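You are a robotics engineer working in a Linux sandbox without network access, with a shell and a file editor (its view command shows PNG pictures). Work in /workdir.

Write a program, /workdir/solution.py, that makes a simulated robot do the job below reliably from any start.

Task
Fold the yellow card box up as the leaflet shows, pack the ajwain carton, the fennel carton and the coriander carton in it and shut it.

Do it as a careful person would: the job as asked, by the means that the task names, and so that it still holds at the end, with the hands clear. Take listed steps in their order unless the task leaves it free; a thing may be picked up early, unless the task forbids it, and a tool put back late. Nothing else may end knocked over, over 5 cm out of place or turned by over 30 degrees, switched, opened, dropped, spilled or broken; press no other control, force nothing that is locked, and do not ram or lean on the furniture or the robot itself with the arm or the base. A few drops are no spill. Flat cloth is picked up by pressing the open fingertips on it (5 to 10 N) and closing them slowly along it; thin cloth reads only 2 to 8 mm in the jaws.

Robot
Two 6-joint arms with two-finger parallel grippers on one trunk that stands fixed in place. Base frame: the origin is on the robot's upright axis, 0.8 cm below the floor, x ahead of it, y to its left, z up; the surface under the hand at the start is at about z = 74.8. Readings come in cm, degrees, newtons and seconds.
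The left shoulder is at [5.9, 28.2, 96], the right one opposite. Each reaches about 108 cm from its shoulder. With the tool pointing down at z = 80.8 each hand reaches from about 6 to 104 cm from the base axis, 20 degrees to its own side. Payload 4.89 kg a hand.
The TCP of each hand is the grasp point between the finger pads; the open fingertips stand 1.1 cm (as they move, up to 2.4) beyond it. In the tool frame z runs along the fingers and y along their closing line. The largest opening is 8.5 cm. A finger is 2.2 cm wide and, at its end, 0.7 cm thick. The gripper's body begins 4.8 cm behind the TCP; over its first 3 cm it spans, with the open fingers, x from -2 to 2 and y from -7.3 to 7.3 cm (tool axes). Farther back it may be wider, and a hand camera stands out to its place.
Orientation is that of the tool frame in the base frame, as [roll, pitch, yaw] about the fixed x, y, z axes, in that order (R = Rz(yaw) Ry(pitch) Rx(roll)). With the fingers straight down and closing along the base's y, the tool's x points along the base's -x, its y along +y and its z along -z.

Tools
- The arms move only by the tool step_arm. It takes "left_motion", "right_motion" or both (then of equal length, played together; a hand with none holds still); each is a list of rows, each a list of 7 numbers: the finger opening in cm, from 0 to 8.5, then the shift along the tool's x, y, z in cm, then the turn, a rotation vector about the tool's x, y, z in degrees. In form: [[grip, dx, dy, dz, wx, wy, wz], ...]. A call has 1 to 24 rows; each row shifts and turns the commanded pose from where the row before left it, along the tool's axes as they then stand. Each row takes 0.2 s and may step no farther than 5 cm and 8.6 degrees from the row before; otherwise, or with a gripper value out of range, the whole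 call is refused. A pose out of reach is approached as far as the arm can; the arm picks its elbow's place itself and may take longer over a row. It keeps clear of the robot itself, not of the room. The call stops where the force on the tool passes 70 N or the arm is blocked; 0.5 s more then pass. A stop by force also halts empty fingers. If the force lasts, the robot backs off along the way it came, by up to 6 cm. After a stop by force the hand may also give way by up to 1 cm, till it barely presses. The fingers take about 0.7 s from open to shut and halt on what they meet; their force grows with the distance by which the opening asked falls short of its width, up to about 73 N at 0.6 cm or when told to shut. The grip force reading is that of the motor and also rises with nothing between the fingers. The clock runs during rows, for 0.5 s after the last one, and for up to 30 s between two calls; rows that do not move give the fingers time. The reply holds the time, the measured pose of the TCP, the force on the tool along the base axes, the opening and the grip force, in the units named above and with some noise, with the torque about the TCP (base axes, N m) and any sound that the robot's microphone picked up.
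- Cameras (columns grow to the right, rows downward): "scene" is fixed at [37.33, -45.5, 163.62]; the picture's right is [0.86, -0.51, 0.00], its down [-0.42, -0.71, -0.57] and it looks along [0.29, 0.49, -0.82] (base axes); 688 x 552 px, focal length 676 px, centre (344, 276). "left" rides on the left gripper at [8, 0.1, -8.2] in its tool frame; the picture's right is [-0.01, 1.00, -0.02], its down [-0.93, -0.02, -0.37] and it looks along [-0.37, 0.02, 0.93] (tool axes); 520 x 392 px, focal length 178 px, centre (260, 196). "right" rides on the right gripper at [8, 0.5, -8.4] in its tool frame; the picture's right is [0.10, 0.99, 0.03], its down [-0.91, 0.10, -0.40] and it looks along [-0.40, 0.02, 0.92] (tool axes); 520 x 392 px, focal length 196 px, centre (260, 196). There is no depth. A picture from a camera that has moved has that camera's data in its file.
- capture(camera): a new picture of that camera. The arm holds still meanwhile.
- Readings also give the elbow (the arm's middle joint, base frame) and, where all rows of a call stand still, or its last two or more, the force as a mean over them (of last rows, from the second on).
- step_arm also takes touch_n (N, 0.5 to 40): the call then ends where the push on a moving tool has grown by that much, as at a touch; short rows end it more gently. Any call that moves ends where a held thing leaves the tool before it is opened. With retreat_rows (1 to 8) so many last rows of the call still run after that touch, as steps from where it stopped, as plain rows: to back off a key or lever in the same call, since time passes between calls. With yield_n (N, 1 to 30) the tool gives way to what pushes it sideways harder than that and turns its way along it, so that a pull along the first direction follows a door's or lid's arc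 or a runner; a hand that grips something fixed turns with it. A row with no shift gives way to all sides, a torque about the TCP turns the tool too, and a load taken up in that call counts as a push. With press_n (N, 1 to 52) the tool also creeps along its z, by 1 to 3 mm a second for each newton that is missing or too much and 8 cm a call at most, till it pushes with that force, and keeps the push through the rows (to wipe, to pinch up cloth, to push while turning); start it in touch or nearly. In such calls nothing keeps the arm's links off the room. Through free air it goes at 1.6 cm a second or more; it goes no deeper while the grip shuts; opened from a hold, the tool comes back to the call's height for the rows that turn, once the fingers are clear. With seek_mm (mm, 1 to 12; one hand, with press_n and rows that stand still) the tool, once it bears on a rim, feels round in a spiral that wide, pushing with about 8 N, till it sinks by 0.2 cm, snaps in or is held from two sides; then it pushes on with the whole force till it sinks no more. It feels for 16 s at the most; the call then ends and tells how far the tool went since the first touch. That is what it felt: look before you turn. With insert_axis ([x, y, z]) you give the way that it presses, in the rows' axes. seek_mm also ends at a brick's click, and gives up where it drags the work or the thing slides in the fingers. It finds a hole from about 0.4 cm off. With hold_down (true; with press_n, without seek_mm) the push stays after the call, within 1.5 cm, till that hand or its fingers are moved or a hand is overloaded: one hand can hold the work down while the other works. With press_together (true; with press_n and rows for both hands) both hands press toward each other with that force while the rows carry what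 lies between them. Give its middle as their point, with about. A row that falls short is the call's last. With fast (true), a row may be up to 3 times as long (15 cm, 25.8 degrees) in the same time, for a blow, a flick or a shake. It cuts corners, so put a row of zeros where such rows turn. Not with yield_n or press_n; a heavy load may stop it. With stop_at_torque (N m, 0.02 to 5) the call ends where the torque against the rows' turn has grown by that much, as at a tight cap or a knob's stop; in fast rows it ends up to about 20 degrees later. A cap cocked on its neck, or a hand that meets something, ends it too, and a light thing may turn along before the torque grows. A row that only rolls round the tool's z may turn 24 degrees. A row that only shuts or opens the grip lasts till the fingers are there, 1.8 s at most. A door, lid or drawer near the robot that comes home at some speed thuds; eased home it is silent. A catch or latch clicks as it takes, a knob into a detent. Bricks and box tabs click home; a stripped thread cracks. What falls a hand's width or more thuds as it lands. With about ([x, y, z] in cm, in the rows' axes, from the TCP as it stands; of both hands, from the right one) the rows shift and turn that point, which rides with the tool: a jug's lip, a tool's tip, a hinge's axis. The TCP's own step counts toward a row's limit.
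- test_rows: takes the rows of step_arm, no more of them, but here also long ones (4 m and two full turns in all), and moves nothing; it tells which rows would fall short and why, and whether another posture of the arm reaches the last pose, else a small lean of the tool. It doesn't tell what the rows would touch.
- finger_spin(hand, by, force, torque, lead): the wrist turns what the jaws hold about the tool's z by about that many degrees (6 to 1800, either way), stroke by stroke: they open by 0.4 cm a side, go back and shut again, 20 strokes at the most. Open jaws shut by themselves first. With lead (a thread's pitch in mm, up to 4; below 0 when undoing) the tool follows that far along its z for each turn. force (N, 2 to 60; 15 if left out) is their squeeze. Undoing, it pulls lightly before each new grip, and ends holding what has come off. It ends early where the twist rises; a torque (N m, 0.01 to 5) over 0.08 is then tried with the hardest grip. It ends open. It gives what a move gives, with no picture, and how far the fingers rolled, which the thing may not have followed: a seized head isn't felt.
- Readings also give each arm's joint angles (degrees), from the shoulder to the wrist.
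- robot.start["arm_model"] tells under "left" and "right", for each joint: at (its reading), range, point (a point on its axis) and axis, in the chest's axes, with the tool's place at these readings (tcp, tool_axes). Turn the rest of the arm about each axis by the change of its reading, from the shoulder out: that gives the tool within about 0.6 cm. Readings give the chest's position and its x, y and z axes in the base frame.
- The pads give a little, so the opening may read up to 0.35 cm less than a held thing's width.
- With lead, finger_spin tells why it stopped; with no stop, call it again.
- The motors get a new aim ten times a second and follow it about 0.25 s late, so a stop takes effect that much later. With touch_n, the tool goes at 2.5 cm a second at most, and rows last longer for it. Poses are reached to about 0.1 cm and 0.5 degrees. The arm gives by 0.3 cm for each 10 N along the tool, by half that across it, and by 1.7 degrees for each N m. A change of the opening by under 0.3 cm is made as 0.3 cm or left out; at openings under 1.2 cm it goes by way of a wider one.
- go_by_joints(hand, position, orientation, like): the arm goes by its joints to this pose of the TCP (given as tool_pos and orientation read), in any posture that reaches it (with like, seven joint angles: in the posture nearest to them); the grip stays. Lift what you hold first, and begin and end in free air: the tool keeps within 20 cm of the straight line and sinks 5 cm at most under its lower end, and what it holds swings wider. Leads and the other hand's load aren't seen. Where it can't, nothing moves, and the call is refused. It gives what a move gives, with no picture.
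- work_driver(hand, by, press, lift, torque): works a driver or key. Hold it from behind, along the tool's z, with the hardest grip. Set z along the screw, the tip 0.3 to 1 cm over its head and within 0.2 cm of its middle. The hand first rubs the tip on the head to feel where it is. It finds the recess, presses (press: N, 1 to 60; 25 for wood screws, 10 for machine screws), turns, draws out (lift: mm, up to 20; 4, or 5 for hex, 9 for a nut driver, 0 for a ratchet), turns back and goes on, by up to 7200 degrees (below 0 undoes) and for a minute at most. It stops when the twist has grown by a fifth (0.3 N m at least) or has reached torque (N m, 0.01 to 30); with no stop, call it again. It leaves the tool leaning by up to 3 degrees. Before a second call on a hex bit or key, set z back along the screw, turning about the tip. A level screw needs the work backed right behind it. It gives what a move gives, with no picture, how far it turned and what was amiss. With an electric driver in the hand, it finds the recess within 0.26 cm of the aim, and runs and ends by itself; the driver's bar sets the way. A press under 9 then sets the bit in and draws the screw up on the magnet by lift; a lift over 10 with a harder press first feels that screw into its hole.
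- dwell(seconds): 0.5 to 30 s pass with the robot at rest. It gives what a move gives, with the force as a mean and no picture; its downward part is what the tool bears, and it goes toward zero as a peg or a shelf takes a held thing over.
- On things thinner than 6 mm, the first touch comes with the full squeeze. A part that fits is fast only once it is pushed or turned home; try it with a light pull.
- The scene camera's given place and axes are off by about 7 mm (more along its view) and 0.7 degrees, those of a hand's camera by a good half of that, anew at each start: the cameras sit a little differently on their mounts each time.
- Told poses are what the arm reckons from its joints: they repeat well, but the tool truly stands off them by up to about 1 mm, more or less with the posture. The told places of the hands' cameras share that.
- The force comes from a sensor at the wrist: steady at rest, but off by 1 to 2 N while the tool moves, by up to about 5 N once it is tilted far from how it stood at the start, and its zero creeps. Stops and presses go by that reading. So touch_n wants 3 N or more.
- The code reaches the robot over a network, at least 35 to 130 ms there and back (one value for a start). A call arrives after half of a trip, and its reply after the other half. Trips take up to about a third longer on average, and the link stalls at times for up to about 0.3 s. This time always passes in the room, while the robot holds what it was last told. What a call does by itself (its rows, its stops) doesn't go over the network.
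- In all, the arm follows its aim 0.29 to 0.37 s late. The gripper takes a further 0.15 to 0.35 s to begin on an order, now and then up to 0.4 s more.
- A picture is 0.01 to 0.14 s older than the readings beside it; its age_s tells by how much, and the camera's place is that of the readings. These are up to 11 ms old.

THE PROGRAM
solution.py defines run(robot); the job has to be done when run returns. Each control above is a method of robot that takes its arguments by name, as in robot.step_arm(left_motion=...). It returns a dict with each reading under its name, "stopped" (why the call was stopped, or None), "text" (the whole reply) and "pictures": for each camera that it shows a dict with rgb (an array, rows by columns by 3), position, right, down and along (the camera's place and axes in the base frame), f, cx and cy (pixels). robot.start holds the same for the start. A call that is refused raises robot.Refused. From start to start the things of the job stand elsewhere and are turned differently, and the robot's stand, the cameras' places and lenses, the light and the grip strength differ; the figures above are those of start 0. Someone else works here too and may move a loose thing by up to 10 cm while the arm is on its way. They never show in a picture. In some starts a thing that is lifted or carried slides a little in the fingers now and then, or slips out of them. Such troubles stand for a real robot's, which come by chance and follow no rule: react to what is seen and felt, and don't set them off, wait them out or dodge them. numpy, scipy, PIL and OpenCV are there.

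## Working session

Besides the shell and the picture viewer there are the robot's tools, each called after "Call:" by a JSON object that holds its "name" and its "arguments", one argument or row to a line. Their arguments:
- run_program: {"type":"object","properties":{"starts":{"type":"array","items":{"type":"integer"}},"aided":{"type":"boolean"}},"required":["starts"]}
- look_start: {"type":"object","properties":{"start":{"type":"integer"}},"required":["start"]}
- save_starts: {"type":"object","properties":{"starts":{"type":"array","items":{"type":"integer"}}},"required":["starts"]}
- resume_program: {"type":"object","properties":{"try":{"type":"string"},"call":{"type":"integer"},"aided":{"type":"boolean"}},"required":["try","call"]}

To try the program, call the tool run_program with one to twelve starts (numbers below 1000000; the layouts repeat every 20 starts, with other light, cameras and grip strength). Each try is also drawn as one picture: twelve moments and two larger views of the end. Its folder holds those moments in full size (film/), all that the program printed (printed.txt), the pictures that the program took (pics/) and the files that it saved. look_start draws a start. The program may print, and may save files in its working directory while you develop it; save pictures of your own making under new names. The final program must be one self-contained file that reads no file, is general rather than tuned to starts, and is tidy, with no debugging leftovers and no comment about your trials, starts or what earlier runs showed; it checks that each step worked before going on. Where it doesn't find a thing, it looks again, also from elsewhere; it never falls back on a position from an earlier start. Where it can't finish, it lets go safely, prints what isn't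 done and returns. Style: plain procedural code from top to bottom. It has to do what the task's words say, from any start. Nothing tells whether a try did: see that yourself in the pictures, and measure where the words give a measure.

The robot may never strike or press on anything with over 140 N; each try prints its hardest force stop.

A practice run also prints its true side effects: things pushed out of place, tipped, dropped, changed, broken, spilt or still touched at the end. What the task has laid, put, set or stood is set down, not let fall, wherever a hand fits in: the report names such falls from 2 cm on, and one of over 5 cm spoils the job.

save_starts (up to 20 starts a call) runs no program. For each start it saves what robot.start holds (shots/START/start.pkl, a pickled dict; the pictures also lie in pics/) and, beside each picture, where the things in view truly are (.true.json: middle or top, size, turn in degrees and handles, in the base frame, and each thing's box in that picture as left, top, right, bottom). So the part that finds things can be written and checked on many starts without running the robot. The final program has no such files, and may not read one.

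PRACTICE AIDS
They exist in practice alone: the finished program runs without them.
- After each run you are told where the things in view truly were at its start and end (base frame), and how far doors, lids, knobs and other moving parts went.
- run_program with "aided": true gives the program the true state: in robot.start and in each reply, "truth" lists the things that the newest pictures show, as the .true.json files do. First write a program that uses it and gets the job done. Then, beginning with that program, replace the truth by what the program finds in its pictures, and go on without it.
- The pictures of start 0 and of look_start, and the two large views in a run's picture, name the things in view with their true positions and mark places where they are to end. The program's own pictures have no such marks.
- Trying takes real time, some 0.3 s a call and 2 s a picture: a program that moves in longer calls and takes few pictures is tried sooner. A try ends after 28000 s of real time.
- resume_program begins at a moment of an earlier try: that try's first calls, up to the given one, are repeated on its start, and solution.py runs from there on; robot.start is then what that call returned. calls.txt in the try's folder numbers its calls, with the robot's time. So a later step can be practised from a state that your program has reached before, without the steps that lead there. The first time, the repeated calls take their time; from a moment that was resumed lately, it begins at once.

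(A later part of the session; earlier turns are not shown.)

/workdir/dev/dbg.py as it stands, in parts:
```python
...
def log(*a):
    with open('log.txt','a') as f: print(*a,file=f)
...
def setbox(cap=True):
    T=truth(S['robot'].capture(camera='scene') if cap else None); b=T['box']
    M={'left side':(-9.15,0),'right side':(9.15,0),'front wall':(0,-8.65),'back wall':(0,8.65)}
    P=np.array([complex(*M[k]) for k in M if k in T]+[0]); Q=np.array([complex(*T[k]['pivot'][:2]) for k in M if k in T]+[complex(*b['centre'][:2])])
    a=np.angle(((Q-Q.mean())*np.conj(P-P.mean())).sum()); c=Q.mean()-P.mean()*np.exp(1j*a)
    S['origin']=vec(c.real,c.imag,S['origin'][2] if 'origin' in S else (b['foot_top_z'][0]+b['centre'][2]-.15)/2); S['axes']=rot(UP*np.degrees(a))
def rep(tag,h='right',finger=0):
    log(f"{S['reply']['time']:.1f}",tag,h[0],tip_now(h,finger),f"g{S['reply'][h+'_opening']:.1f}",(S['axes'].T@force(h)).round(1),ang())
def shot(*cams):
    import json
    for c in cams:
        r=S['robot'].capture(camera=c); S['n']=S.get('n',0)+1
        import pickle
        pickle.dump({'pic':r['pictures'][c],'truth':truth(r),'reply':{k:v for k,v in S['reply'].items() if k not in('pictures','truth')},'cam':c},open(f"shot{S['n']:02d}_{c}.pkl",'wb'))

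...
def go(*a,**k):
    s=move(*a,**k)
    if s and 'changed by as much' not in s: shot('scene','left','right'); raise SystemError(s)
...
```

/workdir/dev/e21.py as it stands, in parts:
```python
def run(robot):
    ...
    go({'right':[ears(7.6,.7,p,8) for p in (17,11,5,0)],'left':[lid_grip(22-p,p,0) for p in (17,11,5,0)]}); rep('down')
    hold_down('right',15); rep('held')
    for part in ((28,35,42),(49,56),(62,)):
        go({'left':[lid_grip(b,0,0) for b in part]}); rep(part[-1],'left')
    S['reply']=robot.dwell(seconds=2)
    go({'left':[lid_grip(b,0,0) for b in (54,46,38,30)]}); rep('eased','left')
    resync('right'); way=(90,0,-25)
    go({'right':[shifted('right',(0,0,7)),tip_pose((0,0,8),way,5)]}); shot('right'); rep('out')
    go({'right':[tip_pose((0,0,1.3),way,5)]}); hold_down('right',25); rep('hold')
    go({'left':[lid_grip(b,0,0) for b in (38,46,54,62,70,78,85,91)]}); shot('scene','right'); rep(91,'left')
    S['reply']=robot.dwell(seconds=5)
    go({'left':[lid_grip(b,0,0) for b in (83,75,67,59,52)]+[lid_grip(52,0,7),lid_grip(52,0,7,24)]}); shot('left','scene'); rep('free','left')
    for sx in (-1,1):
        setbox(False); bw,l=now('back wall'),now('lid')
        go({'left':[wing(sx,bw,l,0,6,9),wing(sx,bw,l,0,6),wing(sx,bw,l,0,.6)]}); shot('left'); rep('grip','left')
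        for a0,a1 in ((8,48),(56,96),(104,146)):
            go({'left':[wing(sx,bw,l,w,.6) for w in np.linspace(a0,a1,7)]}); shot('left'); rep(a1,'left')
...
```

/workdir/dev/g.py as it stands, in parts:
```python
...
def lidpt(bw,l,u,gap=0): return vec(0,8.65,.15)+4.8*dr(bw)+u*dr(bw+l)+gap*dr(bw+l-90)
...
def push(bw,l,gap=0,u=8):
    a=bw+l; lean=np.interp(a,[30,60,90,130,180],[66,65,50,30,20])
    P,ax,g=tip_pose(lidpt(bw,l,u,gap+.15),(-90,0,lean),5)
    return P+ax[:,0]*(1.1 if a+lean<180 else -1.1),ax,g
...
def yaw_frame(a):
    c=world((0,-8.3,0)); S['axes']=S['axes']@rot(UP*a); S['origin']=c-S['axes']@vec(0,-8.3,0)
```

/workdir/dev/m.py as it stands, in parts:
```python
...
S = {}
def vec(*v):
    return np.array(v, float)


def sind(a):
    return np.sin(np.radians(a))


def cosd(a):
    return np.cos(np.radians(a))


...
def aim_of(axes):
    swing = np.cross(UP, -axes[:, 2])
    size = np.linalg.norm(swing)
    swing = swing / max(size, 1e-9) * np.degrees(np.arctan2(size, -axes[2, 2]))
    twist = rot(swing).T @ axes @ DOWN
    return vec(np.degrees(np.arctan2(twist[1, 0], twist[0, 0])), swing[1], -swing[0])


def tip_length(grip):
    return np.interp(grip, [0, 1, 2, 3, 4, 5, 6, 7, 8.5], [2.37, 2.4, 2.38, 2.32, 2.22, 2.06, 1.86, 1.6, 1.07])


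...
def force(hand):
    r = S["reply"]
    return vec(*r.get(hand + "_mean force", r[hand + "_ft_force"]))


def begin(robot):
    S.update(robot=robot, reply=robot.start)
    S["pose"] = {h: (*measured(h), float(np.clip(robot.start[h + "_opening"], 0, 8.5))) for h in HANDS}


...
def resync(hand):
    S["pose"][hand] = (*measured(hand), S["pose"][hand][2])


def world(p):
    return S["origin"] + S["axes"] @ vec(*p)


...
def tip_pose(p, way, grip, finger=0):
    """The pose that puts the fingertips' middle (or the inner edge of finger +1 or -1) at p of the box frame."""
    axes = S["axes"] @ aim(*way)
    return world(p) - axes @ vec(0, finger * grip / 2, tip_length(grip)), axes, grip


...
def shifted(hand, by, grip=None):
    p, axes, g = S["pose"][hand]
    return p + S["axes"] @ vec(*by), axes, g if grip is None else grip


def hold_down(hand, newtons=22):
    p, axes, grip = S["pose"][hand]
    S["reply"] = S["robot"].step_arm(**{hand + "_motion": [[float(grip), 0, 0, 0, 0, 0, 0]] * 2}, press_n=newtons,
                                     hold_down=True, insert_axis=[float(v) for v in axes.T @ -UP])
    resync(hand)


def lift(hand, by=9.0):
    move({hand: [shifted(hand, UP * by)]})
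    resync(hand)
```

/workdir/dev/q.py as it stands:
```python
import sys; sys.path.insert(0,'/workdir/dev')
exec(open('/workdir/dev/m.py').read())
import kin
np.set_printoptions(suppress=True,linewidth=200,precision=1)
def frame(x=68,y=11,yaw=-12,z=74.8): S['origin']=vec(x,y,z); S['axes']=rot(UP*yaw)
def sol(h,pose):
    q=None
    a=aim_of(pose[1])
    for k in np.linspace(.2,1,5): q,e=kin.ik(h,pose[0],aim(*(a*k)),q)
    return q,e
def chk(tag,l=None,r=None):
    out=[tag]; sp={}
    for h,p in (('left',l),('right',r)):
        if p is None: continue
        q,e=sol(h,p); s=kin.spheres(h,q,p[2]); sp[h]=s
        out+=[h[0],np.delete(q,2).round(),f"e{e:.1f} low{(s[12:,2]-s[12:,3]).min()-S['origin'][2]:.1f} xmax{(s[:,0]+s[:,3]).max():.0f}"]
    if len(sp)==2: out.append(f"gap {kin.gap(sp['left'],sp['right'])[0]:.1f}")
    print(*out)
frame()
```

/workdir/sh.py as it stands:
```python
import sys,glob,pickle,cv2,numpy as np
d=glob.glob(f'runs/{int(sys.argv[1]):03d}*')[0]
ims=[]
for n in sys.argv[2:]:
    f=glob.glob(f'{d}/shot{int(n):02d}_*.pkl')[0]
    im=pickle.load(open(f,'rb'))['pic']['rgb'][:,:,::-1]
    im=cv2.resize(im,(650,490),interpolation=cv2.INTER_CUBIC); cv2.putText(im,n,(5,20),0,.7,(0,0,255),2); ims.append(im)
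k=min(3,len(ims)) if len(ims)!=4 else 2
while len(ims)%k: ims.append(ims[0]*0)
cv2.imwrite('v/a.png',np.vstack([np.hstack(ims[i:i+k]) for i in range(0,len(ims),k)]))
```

Call:
{"name": "resume_program", "arguments": {
  "try": "028_start0",
  "call": 152,
  "aided": true
}}

```text
start 0: the program ran to its end; ended at 378 s after 54 calls; force stops 0; side effects: seed box front is still touched; seed box roll is still touched; seed box lid is still touched; picture: runs/031_start0/film.png
truly, at the start (base frame, cm): yellow card box middle [68.0, 10.9, 74.9], turned -12.0 degrees; ajwain carton middle [63.7, -15.2, 75.9], turned 126.0 degrees; yellow card box inside top [68.0, 11.0, 75.1], turned -12.0 degrees; fennel carton middle [72.9, -29.4, 75.9], turned 29.0 degrees; coriander carton middle [61.8, -26.1, 75.9], turned -106.0 degrees; yellow card box lid middle [72.5, 32.0, 74.9], turned to 0.0 degrees (shut 90.0, open 0.0); yellow card box back wall middle [70.3, 21.7, 74.9], turned to -0.0 degrees (shut 90.0, open 0.0); yellow card box left lid wing middle [62.2, 34.5, 74.9], turned to 0.0 degrees (shut 90.0, open 0.0); yellow card box left back ear middle [59.0, 24.1, 74.9], turned to 0.0 degrees (shut 90.0, open 0.0); yellow card box lid flap middle [74.6, 41.9, 74.9], turned to 0.0 degrees (shut 90.0, open 0.0); yellow card box right lid wing middle [82.9, 30.1, 74.9], turned to 0.0 degrees (shut 90.0, open 0.0); yellow card box right back ear middle [81.6, 19.2, 74.9], turned to 0.0 degrees (shut 90.0, open 0.0); yellow card box left side middle [56.7, 13.3, 74.9], turned to 0.0 degrees (shut 90.0, open 0.0); yellow card box right side middle [79.3, 8.5, 74.9], turned to 0.0 degrees (shut 90.0, open 0.0); yellow card box front wall middle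 [65.7, 0.0, 74.9], turned to -0.0 degrees (shut 90.0, open 0.0); yellow card box left front ear middle [54.3, 2.3, 74.9], turned to -0.0 degrees (shut 90.0, open 0.0)
truly, at the end (base frame, cm): yellow card box middle [65.1, 10.9, 74.9], turned 10.0 degrees; ajwain carton middle [63.7, -15.2, 75.9], turned 126.0 degrees; yellow card box inside top [65.0, 11.0, 75.1], turned 10.0 degrees; fennel carton middle [72.9, -29.4, 75.9], turned 29.0 degrees; coriander carton middle [61.8, -26.1, 75.9], turned -106.0 degrees; yellow card box wall top middle [66.4, 2.7, 79.7], turned to 87.8 degrees (shut 90.0, open 0.0); yellow card box lid middle [64.5, 13.9, 85.8], turned to 41.5 degrees (shut 90.0, open 0.0); yellow card box front wall middle [66.5, 2.3, 77.3], turned to 90.5 degrees (shut 90.0, open 0.0); yellow card box left lid wing middle [55.8, 10.9, 84.8], turned to 78.1 degrees (shut 90.0, open 0.0); yellow card box back wall middle [63.6, 19.4, 77.3], turned to 90.8 degrees (shut 90.0, open 0.0); yellow card box lid flap middle [65.7, 6.9, 90.8], turned to 78.9 degrees (shut 90.0, open 0.0); yellow card box right lid wing middle [73.7, 13.9, 84.8], turned to 78.6 degrees (shut 90.0, open 0.0); yellow card box left back ear middle [57.3, 17.8, 77.4], turned to 94.7 degrees (shut 90.0, open 0.0); yellow card box right back ear middle [70.1, 19.9, 77.4], turned to 94.7 degrees (shut 90.0, open 0.0); yellow card box left side middle [56.0, 9.4, 77.3], turned to 89.5 degrees (shut 90.0, open 0.0); yellow card box right side middle [74.1, 12.4, 77.3], turned to 89.4 degrees (shut 90.0, open 0.0)
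truly, parts that move: yellow card box lid turns from 90 (shut) to 0 (open) degrees: 0 at the start, -2.8 to 41.6 on the way, 41.5 at the end; yellow card box back wall turns from 90 (shut) to 0 (open) degrees: -0 at the start, -0 to 90.8 on the way, 90.8 at the end; yellow card box left lid wing turns from 90 (shut) to 0 (open) degrees: 0 at the start, -0.1 to 135.4 on the way, 78.1 at the end; yellow card box left back ear turns from 90 (shut) to 0 (open) degrees: 0 at the start, 0 to 125.5 on the way, 94.7 at the end; yellow card box lid flap turns from 90 (shut) to 0 (open) degrees: 0 at the start, -21 to 133.5 on the way, 78.9 at the end; yellow card box right lid wing turns from 90 (shut) to 0 (open) degrees: 0 at the start, 0 to 135.1 on the way, 78.6 at the end; yellow card box right back ear turns from 90 (shut) to 0 (open) degrees: 0 at the start, 0 to 126.9 on the way, 94.7 at the end; yellow card box left side turns from 90 (shut) to 0 (open) degrees: 0 at the start, 0 to 90.6 on the way, 89.5 at the end
```

```bash
cd /workdir && ./lg
```

```text
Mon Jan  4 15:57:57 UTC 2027
/workdir/runs/031_start0
275.3 grip l [-10.68  21.75  10.37] g0.3 [ 4.   0.8 -1.2] bw=38 fw=89 iw=91 lbe=86 lfe=90 ls=90 rbe=86 rs=90 wt=88 | [0.  0.  0.1] -12
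278.9 96 l [-8.55 20.58 11.87] g0.3 [0.7 0.5 0.5] fw=89 iw=91 lbe=86 lfe=90 llw=96 ls=90 l=1 rbe=86 rs=90 wt=88 | [-0.   0.1  0.1] -12
280.9 139 l [-7.34 21.   11.33] g0.3 [-4.6 -0.2 -0.5] bw=37 fw=89 iw=91 lbe=86 llw=135 ls=90 lf=-14 rbe=86 rs=90 wt=88 | [-0.   0.1  0.1] -12
293.0 free l [-9.65 24.31 20.06] g3.0 [ 1.2  0.8 -0.3] bw=38 fw=89 iw=91 lbe=86 llw=80 ls=90 l=-1 lf=-1 rbe=86 rs=90 wt=88 | [0.  0.  0.1] -12
301.3 yawed r [-0.19 -8.4   0.51] g0.9 [-1.5  0.4 11.3] bw=37 fw=90 iw=92 lbe=86 llw=80 ls=90 l=-1 lf=-1 rbe=86 rs=90 wt=88 | [-0.  -0.1  0.1] 10
306.3 grip l [10.52 21.85 10.41] g0.3 [ 2.5 -1.2 -1.2] bw=38 fw=90 iw=92 lbe=86 ls=90 lf=-1 rbe=86 rs=90 wt=88 | [0.  0.  0.1] 10
309.9 96 l [ 8.45 20.7  11.93] g0.3 [2.8 1.3 0.7] fw=90 iw=92 lbe=86 llw=80 ls=90 lf=-1 rbe=86 rlw=96 rs=90 wt=88 | [0.  0.  0.1] 10
311.9 139 l [ 7.23 21.22 11.47] g0.3 [8.1 2.8 2.2] fw=90 iw=92 lfe=90 llw=80 ls=90 lf=-21 rbe=86 rlw=134 rs=90 wt=88 | [0.  0.  0.3] 10 TILT1
332.0 free l [ 9.5  24.35 20.16] g3.0 [ 1.8 -0.1 -0.2] fw=90 iw=92 lbe=86 lfe=90 ls=90 l=-3 lf=-10 rbe=86 rlw=80 rs=90 wt=88 | [-0.  -0.1  0.1] 10
338.7 grip l [-0.25 26.6  14.17] g0.3 [ 3.1 -0.5 -1.2] fw=90 iw=92 lbe=86 lfe=90 llw=80 ls=90 rlw=80 rs=90 wt=88 | [0.  0.  0.1] 10
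345.4 48 l [-0.28 25.51 14.77] g0.3 [ 0.  -0.3  0. ] bw=36 fw=89 iw=91 lbe=86 lfe=90 llw=80 l=2 lf=48 rbe=86 rlw=80 wt=88 | [-0.1  0.1  0.1] 10
347.5 96 l [-0.3  24.34 14.3 ] g0.3 [-2.1 -1.4 -0.1] bw=36 fw=89 iw=91 lbe=86 lfe=90 llw=80 l=2 lf=96 rbe=86 rlw=80 wt=88 | [-0.1  0.3  0.1] 10
349.7 134 l [-0.32 23.95 13.38] g0.3 [-3.3 -2.  -1.1] bw=36 fw=89 iw=91 lbe=86 lfe=90 llw=80 l=2 lf=133 rbe=86 rlw=80 wt=88 | [-0.1  0.4  0.1] 10
361.9 free l [ 0.89 21.4  20.69] g4.0 [-1.6 -0.8 -1. ] bw=37 fw=89 iw=91 lbe=86 lfe=90 llw=80 lf=79 rbe=86 rlw=80 rs=90 wt=88 | [-0.3  0.1  0.1] 10
366.6 under l [-0.19 25.37  8.92] g5.0 [ 3.7  0.6 -1.9] bw=37 fw=89 iw=91 lbe=86 lfe=90 llw=80 ls=90 lf=79 rlw=80 rs=90 wt=88 | [-0.   0.   0.1] 10
369.5 hold r [ 0.01 -7.82  5.65] g5.0 [ 1.1  1.1 15.5] bw=37 fw=90 iw=91 lbe=86 lfe=90 llw=80 ls=90 lf=79 rlw=80 rs=90 wt=88 | [0.1 0.  0.1] 10
371.5 90 l [-0.21  8.59 12.07] g5.0 [ 3.   1.2 -1.3] bw=90 fw=90 lbe=90 llw=80 ls=90 l=7 lf=79 rbe=90 rlw=80 rs=90 wt=88 | [0.1 0.  0.1] 10
372.7 25 l [-0.19  6.48 11.53] g5.0 [ 2.4  2.3 -0.1] bw=90 fw=90 lbe=90 llw=80 ls=90 l=23 lf=79 rbe=90 rlw=80 rs=90 wt=88 | [0.1 0.  0.1] 10
373.7 32 l [-0.22  5.66 11.12] g5.0 [1.9 1.9 0.1] bw=90 fw=90 lbe=90 llw=80 ls=90 l=30 lf=79 rbe=90 rlw=80 rs=90 wt=88 | [0.1 0.  0.1] 10
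374.6 38 l [-0.2   5.02 10.77] g5.0 [1.9 1.3 1.2] bw=90 fw=90 lbe=90 llw=80 ls=90 l=36 lf=79 rbe=90 rlw=80 rs=90 wt=88 | [0.1 0.  0.1] 10
375.5 42 l [-0.23  4.56 10.37] g5.0 [3.2 2.2 0.1] bw=90 fw=90 lbe=90 llw=80 ls=90 l=41 lf=79 rbe=90 rlw=80 rs=90 wt=88 | [0.1 0.  0.1] 10
376.4 46 l [-0.2   4.44 10.31] g5.0 [0.6 9.5 6.6] bw=91 fw=90 lbe=90 llw=80 ls=90 l=42 lf=79 rbe=90 rlw=80 rs=90 wt=88 | [0.1 0.  0.1] 10
377.3 50 l [-0.1   4.28 10.26] g5.1 [-0.6 16.3 14.3] bw=91 fw=90 lbe=93 llw=78 ls=90 l=42 lf=79 rbe=93 rlw=79 rs=90 wt=88 | [ 0.1 -0.1  0.1] 10
```

```bash
cd /workdir
ls runs/031_start0 | tail -8; tail -16 runs/031_start0/calls.txt; cat > crop.py <<'E'
import sys,glob,pickle,cv2,numpy as np
d=glob.glob(f'runs/{int(sys.argv[1]):03d}*')[0]
ims=[]
for a in sys.argv[2:]:
    n,x,y,r=map(int,a.split(','))
    im=pickle.load(open(glob.glob(f'{d}/shot{n:02d}_*.pkl')[0],'rb'))['pic']['rgb'][:,:,::-1]
    s=350/r; ims.append(cv2.warpAffine(im,np.array([[s,0,350-s*x],[0,s,350-s*y]]),(700,700),flags=cv2.INTER_CUBIC))
cv2.imwrite('v/a.png',np.hstack(ims))
E
python3 sh.py 31 21 22 23
```

```text
shot16_right.pkl
shot17_right.pkl
shot18_scene.pkl
shot19_right.pkl
shot20_left.pkl
shot21_scene.pkl
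shot22_right.pkl
solution.py
191 367.5 s step_arm
192 369.5 s step_arm
193 369.6 s capture
194 371.5 s step_arm
195 371.6 s capture
196 372.7 s step_arm
197 372.7 s capture
198 372.8 s capture
199 373.7 s step_arm
200 374.6 s step_arm
201 375.5 s step_arm
202 376.4 s step_arm
203 377.3 s step_arm
204 377.4 s capture
205 377.4 s capture
206 377.5 s captureTraceback (most recent call last):
  File "/workdir/sh.py", line 5, in <module>
    f=glob.glob(f'{d}/shot{int(n):02d}_*.pkl')[0]
      ~~~~~~~~~~~~~~~~~~~~~~~~~~~~~~~~~~~~~~~~^^^
IndexError: list index out of range
```

View /workdir/v/a.png

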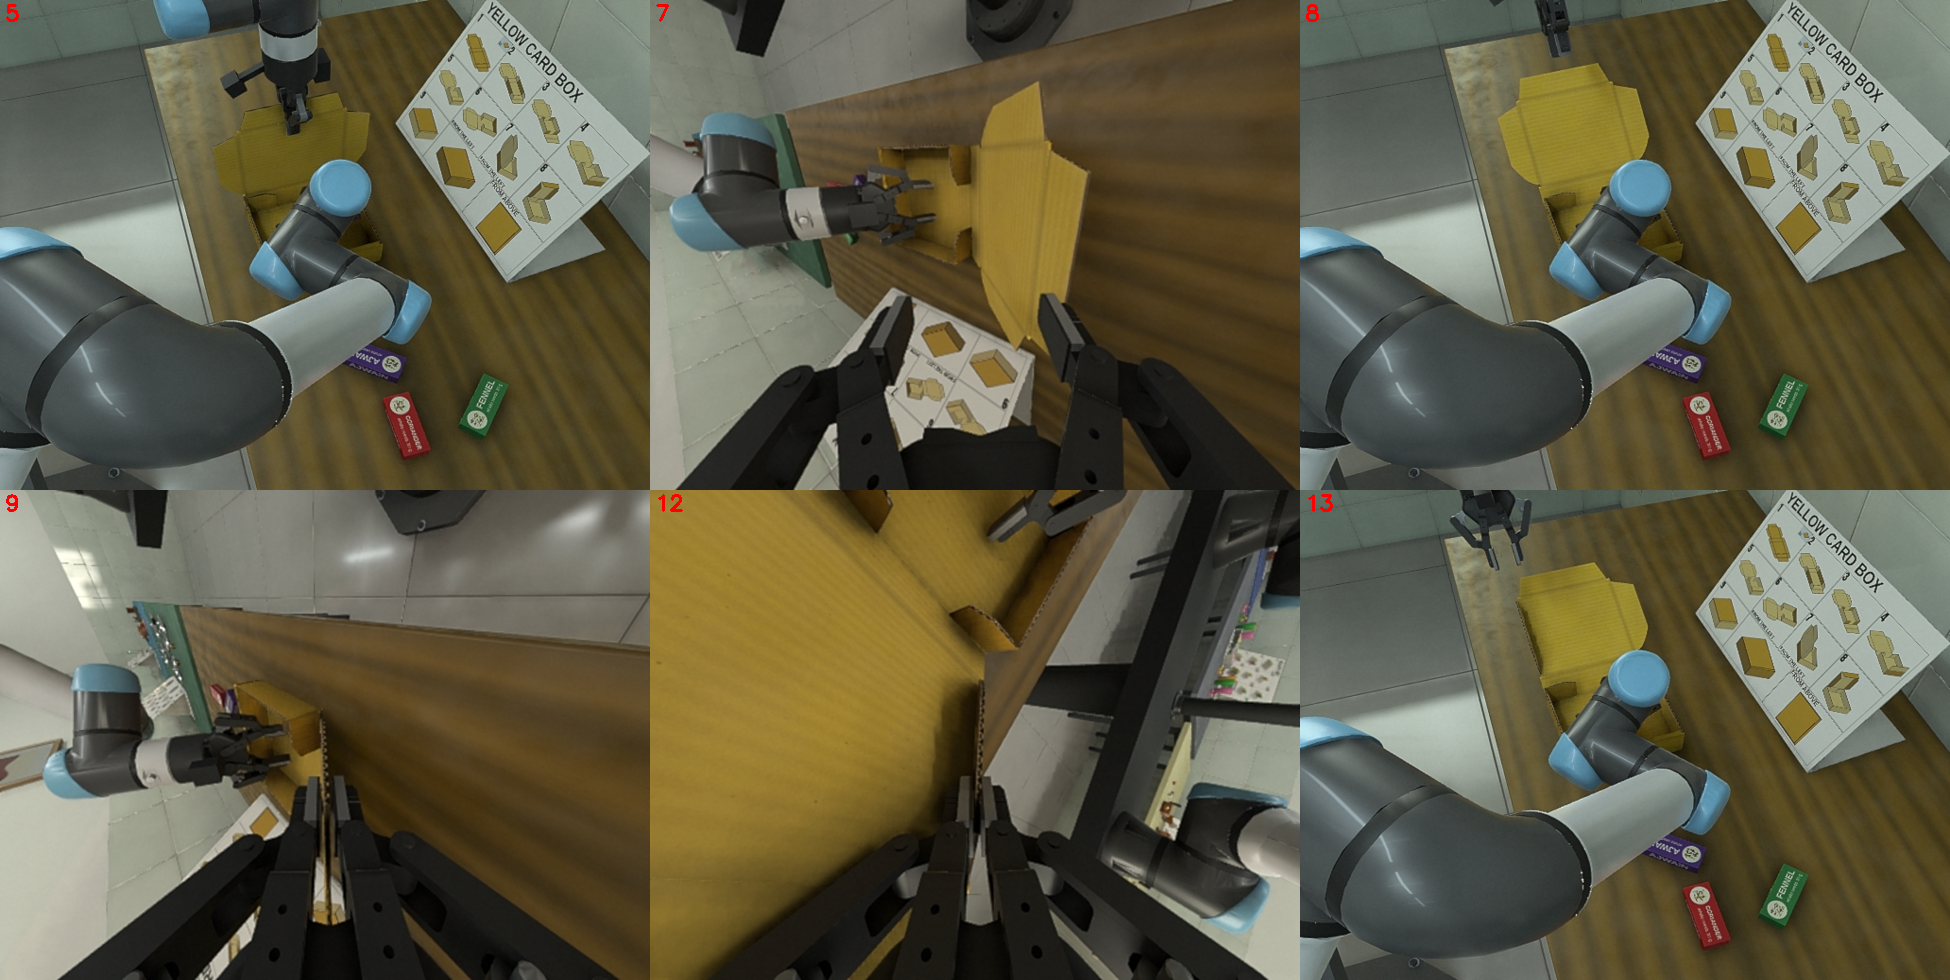

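```bash
cd /workdir && rm v/a.png; python3 crop.py 31 20,260,196,150 22,260,200,150
```

```text
(no output)
```

View /workdir/v/a.png

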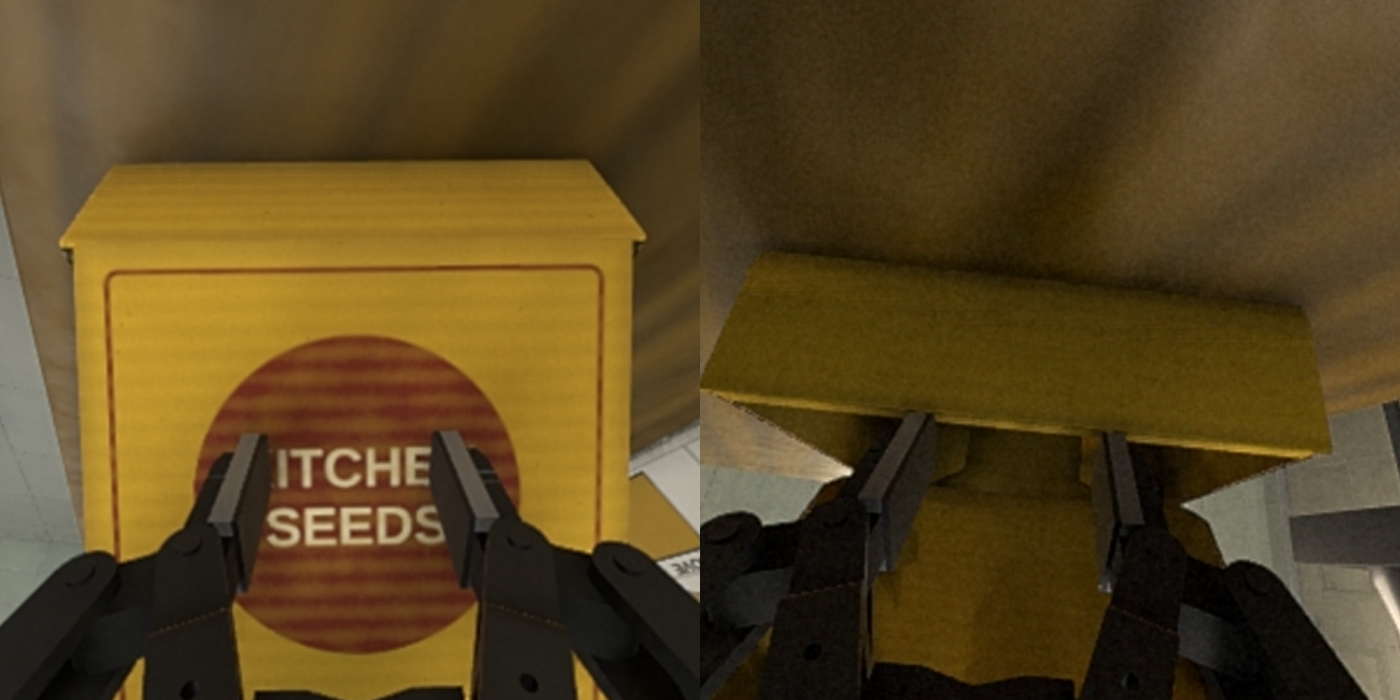

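```bash
cd /workdir && sed -n 186,193p runs/031_start0/calls.txt; cat >> dev/g.py <<'E'
def corners(first, second, down, corner=1):
    first, second = vec(*first), vec(*second)
    grip = float(np.linalg.norm(second - first))
    y = (second - first) / grip
    x = np.cross(y, down); x /= np.linalg.norm(x)
    axes = S["axes"] @ np.column_stack([x, y, np.cross(x, y)])
    return world((first + second) / 2) - axes @ vec(1.1*corner, 0, tip_length(grip)), axes, min(grip,8.5)
def shut(bw,l,x=10.7,v=0.1,gap=0,u=8):
    a=bw+l; lean=np.interp(a,[30,60,90,130,180],[66,65,50,30,20])
    return corners(lidpt(bw,l,u,gap+.15)+[3.5,0,0],lidpt(bw,l,u,gap-v)+[x,0,0],vec(0,-sind(lean),-cosd(lean)),-1 if a+lean<180 else 1)
def funnel(z,lean=28):
    P,ax,g=tip_pose((-8.55,2.8,z),(0,-lean,0),0)
    return P+1.1*ax[:,0],ax,g
def tuck(y,z,lean=45):
    P,ax,g=tip_pose((-4,y,z),(90,0,-lean),0)
    return P+1.1*ax[:,0],ax,g
E
cat > /tmp/a.py <<'E'
exec(open('/workdir/dev/q.py').read()); exec(open('/workdir/dev/g.py').read())
yaw_frame(22)
for a in ((38,0,10.7,0,2,14),(90,8),(90,28,10.2,2.2),(90,34,8.8,2.2),(90,58,8.8,2.2)): chk((a,aim_of(shut(*a)[1]).round()),shut(*a),funnel(5.3))
for a in ((90,74,8.8,2.2),(90,74,10.7,0),(90,80,10.7,0)): chk(a,shut(*a),tuck(-7.3,7.4))
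E
python3 /tmp/a.py
cat > dev/e24.py <<'E'
def run(robot):
    begin(robot); setbox()
    bw=37
    go({'right':[funnel(12),funnel(6)],'left':[shut(bw,0,gap=2,u=14)]}); hold_down('right',15); shot('right','scene'); rep('hold')
    go({'left':[shut(bw+5,0,u=14),shut(55,0,u=12),shut(63,0,u=10),shut(72,2),shut(80,5),shut(90,8),shut(90,15),shut(90,22)]}); shot('scene','right'); rep('22','left',-1)
    go({'left':[shut(90,24,10.5,1.1),shut(90,26,10.2,2.2),shut(90,28,9.5,2.2),shut(90,30,8.8,2.2)]}); shot('left','scene','right'); rep('30','left',-1)
    for l in (38,42,46,52,58):
        go({'left':[shut(90,l,8.8,2.2)]}); rep(l,'left',-1)
        if np.linalg.norm(force('left'))>15: shot('left','scene','right'); return
    go({'left':[shut(90,60,10,1.5),shut(90,64),shut(90,70)]}); rep(70,'left',-1)
    resync('right')
    go({'right':[shifted('right',(-2,0,2)),shifted('right',(-3,-12,4)),tuck(-12,9),tuck(-10.5,8)]}); shot('scene','right'); rep('front')
    go({'right':[tuck(-7.3,7.8)],'left':[shut(90,72)]}); shot('right'); rep('tuck')
    go({'right':[tuck(-7.35,7.2)],'left':[shut(90,78)]}); shot('right'); rep('in','left',-1)
    if np.linalg.norm(force('left'))>15: shot('left','scene','right'); return
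    go({'right':[tuck(-14,10)]})
    for l in (84,89,92):
        go({'left':[shut(90,l)]}); rep(l,'left',-1)
    S['reply']=robot.dwell(seconds=10); rep('held','left',-1)
    lift('left',10); shot('left','right','scene'); rep('free','left')
    S['reply']=robot.dwell(seconds=10); rep('later','left')
E
./mk e24
```

```text
186 358.3 s dwell
187 358.4 s capture
188 361.9 s step_arm
189 361.9 s capture
190 366.6 s step_arm
191 367.5 s step_arm
192 369.5 s step_arm
193 369.6 s capture
((38, 0, 10.7, 0, 2, 14), array([-81., -11.,  65.])) l [ -30.   36.  103.  101.   32. -134.] e0.0 low3.2 xmax74 r [ 43.  40.  99. 163. 105.  29.] e0.0 low8.4 xmax56 gap 22.2
((90, 8), array([-82.,  -6.,  46.])) l [-10.  32. 102. 132.  44. -92.] e0.0 low10.8 xmax77 r [ 43.  40.  99. 163. 105.  29.] e0.0 low8.4 xmax56 gap 12.0
((90, 28, 10.2, 2.2), array([-94.,  12.,  35.])) l [  -3.   38.   83.  106.   56. -102.] e0.0 low12.0 xmax81 r [ 43.  40.  99. 163. 105.  29.] e0.0 low8.4 xmax56 gap 11.8
((90, 34, 8.8, 2.2), array([-96.,  17.,  31.])) l [  -1.   40.   78.   99.   60. -102.] e0.0 low12.3 xmax83 r [ 43.  40.  99. 163. 105.  29.] e0.0 low8.4 xmax56 gap 11.9
((90, 58, 8.8, 2.2), array([-88.,  20.,  28.])) l [  2.  44.  74.  98.  62. -92.] e0.0 low10.6 xmax84 r [ 43.  40.  99. 163. 105.  29.] e0.0 low8.4 xmax56 gap 11.6
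(90, 74, 8.8, 2.2) l [  4.  47.  72.  99.  62. -83.] e0.0 low9.9 xmax85 r [ 12.  39.  98. 139.  45. -88.] e0.0 low6.2 xmax71 gap 9.8
(90, 74, 10.7, 0) l [  5.  37.  92. 134.  67. -74.] e0.0 low11.5 xmax79 r [ 12.  39.  98. 139.  45. -88.] e0.0 low6.2 xmax71 gap 9.6
(90, 80, 10.7, 0) l [  6.  38.  91. 135.  69. -73.] e0.0 low11.0 xmax79 r [ 12.  39.  98. 139.  45. -88.] e0.0 low6.2 xmax71 gap 9.4
```

```bash
cd /workdir && sed -i 's/def funnel(z,lean=28)/def funnel(z,lean=36)/; s/(-8.55,2.8,z)/(-8.3,2.8,z+.5)/' dev/g.py && ./mk e24
```

```text
(no output)
```

Call:
{"name": "resume_program", "arguments": {
  "try": "031_start0",
  "call": 190,
  "aided": true
}}

```text
start 0: the program ran to its end; ended at 417 s after 35 calls; force stops 0; side effects: none; picture: runs/032_start0/film.png
truly, at the start (base frame, cm): yellow card box middle [68.0, 10.9, 74.9], turned -12.0 degrees; ajwain carton middle [63.7, -15.2, 75.9], turned 126.0 degrees; yellow card box inside top [68.0, 11.0, 75.1], turned -12.0 degrees; fennel carton middle [72.9, -29.4, 75.9], turned 29.0 degrees; coriander carton middle [61.8, -26.1, 75.9], turned -106.0 degrees; yellow card box lid middle [72.5, 32.0, 74.9], turned to 0.0 degrees (shut 90.0, open 0.0); yellow card box back wall middle [70.3, 21.7, 74.9], turned to -0.0 degrees (shut 90.0, open 0.0); yellow card box left lid wing middle [62.2, 34.5, 74.9], turned to 0.0 degrees (shut 90.0, open 0.0); yellow card box left back ear middle [59.0, 24.1, 74.9], turned to 0.0 degrees (shut 90.0, open 0.0); yellow card box lid flap middle [74.6, 41.9, 74.9], turned to 0.0 degrees (shut 90.0, open 0.0); yellow card box right lid wing middle [82.9, 30.1, 74.9], turned to 0.0 degrees (shut 90.0, open 0.0); yellow card box right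 back ear middle [81.6, 19.2, 74.9], turned to 0.0 degrees (shut 90.0, open 0.0); yellow card box left side middle [56.7, 13.3, 74.9], turned to 0.0 degrees (shut 90.0, open 0.0); yellow card box right side middle [79.3, 8.5, 74.9], turned to 0.0 degrees (shut 90.0, open 0.0); yellow card box front wall middle [65.7, 0.0, 74.9], turned to -0.0 degrees (shut 90.0, open 0.0); yellow card box left front ear middle [54.3, 2.3, 74.9], turned to -0.0 degrees (shut 90.0, open 0.0)
truly, at the end (base frame, cm): yellow card box middle [66.7, 9.0, 74.9], turned -5.0 degrees; ajwain carton middle [63.7, -15.2, 75.9], turned 126.0 degrees; fennel carton middle [72.9, -29.4, 75.9], turned 29.0 degrees; coriander carton middle [61.8, -26.1, 75.9], turned -106.0 degrees; yellow card box lid flap middle [65.9, 0.6, 80.5], turned to 62.7 degrees (shut 90.0, open 0.0); yellow card box wall top middle [65.9, 0.7, 79.7], turned to 87.8 degrees (shut 90.0, open 0.0); yellow card box front wall middle [65.9, 0.4, 77.3], turned to 89.4 degrees (shut 90.0, open 0.0); yellow card box lid middle [66.8, 9.7, 80.9], turned to 83.3 degrees (shut 90.0, open 0.0); yellow card box right lid wing middle [75.4, 8.4, 79.1], turned to 87.8 degrees (shut 90.0, open 0.0); yellow card box right side middle [75.8, 8.2, 77.3], turned to 89.9 degrees (shut 90.0, open 0.0); yellow card box back wall middle [67.5, 17.7, 77.3], turned to 88.2 degrees (shut 90.0, open 0.0); yellow card box left lid wing middle [58.0, 10.0, 79.1], turned to 88.1 degrees (shut 90.0, open 0.0); yellow card box left side middle [57.6, 9.8, 77.3], turned to 90.4 degrees (shut 90.0, open 0.0); leaflet middle [103.4, 5.1, 88.0], turned -99.0 degrees
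truly, parts that move: yellow card box lid turns from 90 (shut) to 0 (open) degrees: 0 at the start, -2.8 to 85.6 on the way, 83.3 at the end; yellow card box back wall turns from 90 (shut) to 0 (open) degrees: -0 at the start, -0 to 90.5 on the way, 88.2 at the end; yellow card box left lid wing turns from 90 (shut) to 0 (open) degrees: 0 at the start, -0.1 to 135.4 on the way, 88.1 at the end; yellow card box left back ear turns from 90 (shut) to 0 (open) degrees: 0 at the start, 0 to 90 on the way, 89.5 at the end; yellow card box lid flap turns from 90 (shut) to 0 (open) degrees: 0 at the start, -21 to 133.5 on the way, 62.7 at the end; yellow card box right lid wing turns from 90 (shut) to 0 (open) degrees: 0 at the start, 0 to 135.1 on the way, 87.8 at the end; yellow card box right back ear turns from 90 (shut) to 0 (open) degrees: 0 at the start, 0 to 90 on the way, 89.5 at the end; yellow card box left side turns from 90 (shut) to 0 (open) degrees: 0 at the start, 0 to 90.4 on the way, 90.4 at the end
```

```bash
cd /workdir && ./lg
```

```text
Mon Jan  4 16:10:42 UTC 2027
/workdir/runs/032_start0
371.5 hold r [-9.21  2.77  5.39] g0.0 [-0.6  2.2  3.1] bw=37 fw=89 iw=91 lbe=86 llw=80 ls=90 lf=79 rbe=86 rlw=80 wt=88 | [-0.   0.   0.1] 10
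373.9 22 l [ 3.52  6.73 11.85] g7.2 [ 2.7  2.3 -0.3] bw=90 iw=91 lbe=90 llw=80 ls=90 l=19 lf=79 rbe=90 rlw=80 rs=90 wt=88 | [ 0.  -0.1  0.1] 9
376.6 30 l [ 3.68  5.69 11.4 ] g5.8 [ 4.4  1.3 -0.1] bw=90 iw=91 lbe=90 llw=80 ls=90 l=26 lf=79 rbe=90 rlw=95 rs=90 wt=88 | [ 0.1 -0.3  0.1] 8
377.7 38 l [ 3.64  4.89 11.02] g5.8 [2.3 2.9 2.6] bw=90 iw=91 lbe=90 llw=81 ls=90 l=33 lf=79 rbe=90 rlw=95 rs=90 wt=88 | [ 0.1 -0.3  0.1] 8
378.6 42 l [ 3.61  4.5  10.69] g5.8 [3.5 0.4 3. ] bw=90 iw=91 lbe=90 llw=86 ls=90 l=37 lf=79 rbe=90 rlw=95 rs=90 wt=88 | [ 0.1 -0.3  0.1] 8
379.5 46 l [ 3.57  4.08 10.36] g5.8 [1.8 1.5 4.4] bw=90 iw=91 lbe=90 llw=91 ls=90 l=40 lf=79 rbe=90 rlw=95 rs=90 wt=88 | [ 0.1 -0.3  0.1] 8
380.4 52 l [3.55 3.44 9.7 ] g5.8 [ 2.5 -0.7  2.3] bw=90 iw=91 lbe=90 llw=96 ls=90 l=48 lf=79 rbe=90 rlw=95 rs=90 wt=88 | [ 0.1 -0.3  0.1] 8
381.3 58 l [3.52 2.93 9.  ] g5.8 [ 2.6 -0.   2. ] bw=90 iw=91 lbe=90 llw=97 ls=90 l=54 lf=79 rbe=90 rlw=95 rs=90 wt=88 | [ 0.1 -0.3  0.1] 8
383.2 70 l [3.46 0.17 8.38] g7.2 [1.5 0.  1.5] bw=90 iw=91 lbe=90 llw=88 ls=90 l=61 lf=79 rbe=90 rlw=88 rs=90 wt=88 | [ 0.6 -2.3  0.1] 2
387.5 front r [ -4.   -11.32   7.19] g0.0 [ 4.4  2.5 -0.4] bw=90 fw=89 iw=91 llw=88 ls=90 l=60 lf=79 rbe=90 rlw=88 rs=90 wt=88 | [ 0.5 -2.5  0.1] 2
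388.6 tuck r [-4.06 -8.14  6.97] g0.0 [ 4.  -0.3 -3.1] bw=90 fw=89 iw=91 lbe=90 llw=88 ls=90 l=60 lf=92 rbe=90 rlw=88 rs=90 wt=88 | [ 0.5 -2.5  0.1] 0
390.5 in l [ 3.47 -0.06  7.63] g7.2 [-0.4  4.5  9.8] bw=90 fw=89 iw=91 lbe=90 llw=88 ls=90 l=63 lf=83 rbe=90 rlw=88 rs=90 wt=88 | [ 1.5 -2.1  0.1] -6
392.6 84 l [ 3.52 -0.23  6.51] g7.1 [ 1.6 -0.2  3.7] bw=90 fw=89 iw=91 lbe=90 llw=88 ls=90 l=77 lf=65 rbe=90 rlw=88 rs=90 wt=88 | [ 1.4 -2.2  0.1] -5
393.5 89 l [ 3.6  -0.38  6.04] g7.1 [ 2.6 -1.6  9.5] bw=90 fw=89 iw=91 lbe=90 llw=88 ls=90 l=83 lf=59 rbe=90 rlw=88 rs=90 wt=88 | [ 1.4 -2.2  0.1] -5
394.4 92 l [ 3.63 -0.36  5.85] g7.2 [ 2.6 -0.7 14.2] bw=90 fw=89 iw=91 lbe=90 llw=88 ls=90 l=85 lf=46 rbe=90 rlw=88 rs=90 wt=88 | [ 1.4 -2.2  0.1] -5
404.9 held l [ 3.63 -0.37  5.8 ] g7.2 [ 2.9 -0.8 13.8] bw=90 fw=89 iw=91 lbe=90 llw=88 ls=90 l=86 lf=42 rbe=90 rlw=88 rs=90 wt=88 | [ 1.4 -2.2  0.1] -5
406.2 free l [ 7.03 -0.32 15.05] g7.1 [1.3 0.2 0. ] bw=88 fw=89 iw=91 lbe=90 llw=88 ls=90 l=83 lf=63 rbe=90 rlw=88 rs=90 wt=88 | [ 1.4 -2.2  0.1] -5
417.0 later l [ 7.03 -0.33 15.05] g7.1 [ 1.7  0.2 -0.2] bw=88 fw=89 llw=88 ls=90 l=83 lf=63 rlw=88 rs=90 wt=88 | [ 1.4 -2.2  0.1] -5
```

```bash
cd /workdir && python3 - <<'E'
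s=open('dev/g.py').read()
s=s.replace("""    return corners(lidpt(bw,l,u,gap+.15)""","""    if a+lean>=180: u-=2.2
    return corners(lidpt(bw,l,u,gap+.15)""")
open('dev/g.py','w').write(s)
s=open('dev/e24.py').read()
s=s.replace("funnel(6)]","funnel(5.1)]").replace("hold_down('right',15)","hold_down('right',25)").replace("rep(l,'left',-1)\n        if","rep(l,'left',-1); log(force('right'))\n        if")
open('dev/e24.py','w').write(s)
E
./mk e24
```

```text
(no output)
```

Call:
{"name": "resume_program", "arguments": {
  "try": "031_start0",
  "call": 190,
  "aided": true
}}

```text
start 0: the program ran to its end; ended at 416 s after 35 calls; force stops 0; side effects: none; picture: runs/033_start0/film.png
truly, at the start (base frame, cm): yellow card box middle [68.0, 10.9, 74.9], turned -12.0 degrees; ajwain carton middle [63.7, -15.2, 75.9], turned 126.0 degrees; yellow card box inside top [68.0, 11.0, 75.1], turned -12.0 degrees; fennel carton middle [72.9, -29.4, 75.9], turned 29.0 degrees; coriander carton middle [61.8, -26.1, 75.9], turned -106.0 degrees; yellow card box lid middle [72.5, 32.0, 74.9], turned to 0.0 degrees (shut 90.0, open 0.0); yellow card box back wall middle [70.3, 21.7, 74.9], turned to -0.0 degrees (shut 90.0, open 0.0); yellow card box left lid wing middle [62.2, 34.5, 74.9], turned to 0.0 degrees (shut 90.0, open 0.0); yellow card box left back ear middle [59.0, 24.1, 74.9], turned to 0.0 degrees (shut 90.0, open 0.0); yellow card box lid flap middle [74.6, 41.9, 74.9], turned to 0.0 degrees (shut 90.0, open 0.0); yellow card box right lid wing middle [82.9, 30.1, 74.9], turned to 0.0 degrees (shut 90.0, open 0.0); yellow card box right back ear middle [81.6, 19.2, 74.9], turned to 0.0 degrees (shut 90.0, open 0.0); yellow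 card box left side middle [56.7, 13.3, 74.9], turned to 0.0 degrees (shut 90.0, open 0.0); yellow card box right side middle [79.3, 8.5, 74.9], turned to 0.0 degrees (shut 90.0, open 0.0); yellow card box front wall middle [65.7, 0.0, 74.9], turned to -0.0 degrees (shut 90.0, open 0.0); yellow card box left front ear middle [54.3, 2.3, 74.9], turned to -0.0 degrees (shut 90.0, open 0.0)
truly, at the end (base frame, cm): yellow card box middle [65.0, 10.9, 74.9], turned 9.0 degrees; ajwain carton middle [63.7, -15.2, 75.9], turned 126.0 degrees; fennel carton middle [72.9, -29.4, 75.9], turned 29.0 degrees; coriander carton middle [61.8, -26.1, 75.9], turned -106.0 degrees; yellow card box lid flap middle [66.4, 2.4, 80.3], turned to 58.9 degrees (shut 90.0, open 0.0); yellow card box wall top middle [66.3, 2.7, 79.7], turned to 87.8 degrees (shut 90.0, open 0.0); yellow card box front wall middle [66.4, 2.3, 77.3], turned to 89.4 degrees (shut 90.0, open 0.0); yellow card box right lid wing middle [73.7, 12.4, 79.0], turned to 87.8 degrees (shut 90.0, open 0.0); yellow card box lid middle [64.9, 11.6, 80.8], turned to 84.0 degrees (shut 90.0, open 0.0); yellow card box right side middle [74.1, 12.3, 77.3], turned to 89.9 degrees (shut 90.0, open 0.0); yellow card box back wall middle [63.7, 19.5, 77.3], turned to 88.7 degrees (shut 90.0, open 0.0); yellow card box left lid wing middle [56.4, 9.7, 79.0], turned to 88.2 degrees (shut 90.0, open 0.0); yellow card box left side middle [56.0, 9.5, 77.3], turned to 90.6 degrees (shut 90.0, open 0.0); leaflet middle [103.4, 5.1, 88.0], turned -99.0 degrees
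truly, parts that move: yellow card box lid turns from 90 (shut) to 0 (open) degrees: 0 at the start, -0.2 to 85.8 on the way, 84 at the end; yellow card box back wall turns from 90 (shut) to 0 (open) degrees: -0 at the start, -0 to 90.5 on the way, 88.7 at the end; yellow card box left lid wing turns from 90 (shut) to 0 (open) degrees: 0 at the start, 0 to 102.7 on the way, 88.2 at the end; yellow card box left back ear turns from 90 (shut) to 0 (open) degrees: 0 at the start, 0 to 90.1 on the way, 89.5 at the end; yellow card box lid flap turns from 90 (shut) to 0 (open) degrees: 0 at the start, 0 to 87.6 on the way, 58.9 at the end; yellow card box right lid wing turns from 90 (shut) to 0 (open) degrees: 0 at the start, 0 to 91.7 on the way, 87.8 at the end; yellow card box right back ear turns from 90 (shut) to 0 (open) degrees: 0 at the start, 0 to 90.1 on the way, 89.5 at the end; yellow card box left side turns from 90 (shut) to 0 (open) degrees: 0 at the start, 0 to 90.6 on the way, 90.6 at the end
```

```bash
cd /workdir && ./lg
```

```text
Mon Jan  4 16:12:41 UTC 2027
/workdir/runs/033_start0
371.5 hold r [-9.17  2.75  5.01] g0.0 [-2.4  0.5 15.8] bw=37 fw=89 lbe=86 llw=80 ls=90 lf=79 rbe=86 rlw=80 rs=90 wt=88 | [-0.   0.   0.1] 10
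374.0 22 l [ 3.45  6.77 11.84] g7.2 [ 1.4  2.5 -1.2] bw=90 iw=91 lbe=90 llw=80 ls=90 l=20 lf=79 rbe=90 rlw=80 rs=90 wt=88 | [0.1 0.  0.1] 10
376.7 30 l [ 3.61  5.79 11.47] g5.8 [ 3.7  1.4 -0.3] bw=90 iw=91 lbe=90 llw=80 ls=90 l=28 lf=79 rbe=90 rlw=92 rs=90 wt=88 | [0.1 0.  0.1] 10
377.8 38 l [ 3.65  4.89 10.99] g5.9 [2.9 3.3 2.8] bw=90 iw=91 lbe=90 llw=86 ls=90 l=35 lf=79 rbe=90 rlw=91 rs=90 wt=88 | [ 0.  -0.1  0.1] 9
[-3.8 -0.9 23.5]
378.7 42 l [ 3.64  4.49 10.69] g5.9 [3.6 3.  1.9] bw=90 iw=91 lbe=90 llw=90 ls=90 l=38 lf=79 rbe=90 rlw=91 rs=90 wt=88 | [ 0.  -0.1  0.1] 9
[-3.5 -1.1 23.2]
379.6 46 l [ 3.59  4.08 10.37] g5.9 [2.8 0.9 2.6] bw=90 iw=91 lbe=90 llw=95 ls=90 l=42 lf=79 rbe=90 rlw=91 rs=90 wt=88 | [ 0.  -0.1  0.1] 9
[-4.4 -1.  23.1]
380.5 52 l [3.58 3.46 9.64] g5.8 [ 2.2 -0.4  1.8] bw=90 iw=91 lbe=90 llw=98 ls=90 l=49 lf=79 rbe=90 rlw=91 rs=90 wt=88 | [ 0.  -0.1  0.1] 9
[-5.1  0.  23.7]
381.4 58 l [3.51 2.98 9.01] g5.8 [2.  0.4 1.7] bw=90 iw=91 lbe=90 llw=99 ls=90 l=55 lf=79 rbe=90 rlw=91 rs=90 wt=88 | [ 0.  -0.1  0.1] 9
[-4.3  0.6 23.4]
383.1 70 l [3.38 2.36 7.77] g7.3 [1.  0.9 3.7] bw=90 iw=91 lbe=90 llw=103 ls=91 l=66 lf=79 rbe=90 rlw=88 rs=90 wt=88 | [ 0.  -0.1  0.1] 9
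387.4 front r [ -3.88 -11.28   5.96] g0.0 [ 4.7  2.7 -0.4] bw=90 fw=89 iw=91 llw=88 ls=91 l=68 lf=79 rbe=90 rlw=88 rs=90 wt=88 | [ 0.1 -0.1  0.1] 9
388.5 tuck r [-3.9  -8.06  5.76] g0.0 [ 4.6  1.2 -0.9] bw=90 fw=89 iw=91 lbe=90 llw=88 ls=91 l=68 lf=88 rbe=90 rlw=88 rs=90 wt=88 | [ 0.1 -0.1  0.1] 9
389.5 in l [3.3  2.2  7.42] g7.3 [-1.9  5.1 12.8] bw=90 fw=90 iw=91 lbe=90 llw=88 ls=91 l=69 lf=85 rbe=90 rlw=88 rs=90 wt=88 | [ 0.1 -0.1  0.1] 9
391.6 84 l [3.44 1.95 6.27] g7.2 [ 0.6 -1.   2.8] bw=90 fw=89 iw=91 lbe=90 llw=88 ls=91 l=82 lf=64 rbe=90 rlw=88 rs=90 wt=88 | [ 0.  -0.1  0.1] 9
392.5 89 l [3.41 1.91 5.98] g7.3 [ 0.9 -1.3  8.1] bw=90 fw=89 iw=91 lbe=90 llw=88 ls=91 l=84 lf=53 rbe=90 rlw=88 rs=90 wt=88 | [ 0.  -0.1  0.1] 9
393.4 92 l [3.42 1.89 5.87] g7.3 [-0.1 -0.3 10.4] bw=90 fw=89 iw=91 lbe=90 llw=88 ls=91 l=85 lf=46 rbe=90 rlw=88 rs=90 wt=88 | [ 0.  -0.1  0.1] 9
403.9 held l [3.41 1.89 5.82] g7.3 [-0.  -0.4 10. ] bw=90 fw=89 iw=91 lbe=90 llw=88 ls=91 l=86 lf=42 rbe=90 rlw=88 rs=90 wt=88 | [ 0.1 -0.1  0.1] 9
405.2 free l [ 7.09  1.9  15.19] g7.2 [ 1.1  0.  -0.5] bw=89 fw=89 iw=91 lbe=90 llw=88 ls=91 l=84 lf=59 rbe=90 rlw=88 rs=90 wt=88 | [ 0.  -0.1  0.1] 9
416.0 later l [ 7.1   1.9  15.18] g7.2 [ 1.2 -0.1 -0.6] bw=89 fw=89 llw=88 ls=91 l=84 lf=59 rlw=88 rs=90 wt=88 | [ 0.  -0.1  0.1] 9
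```

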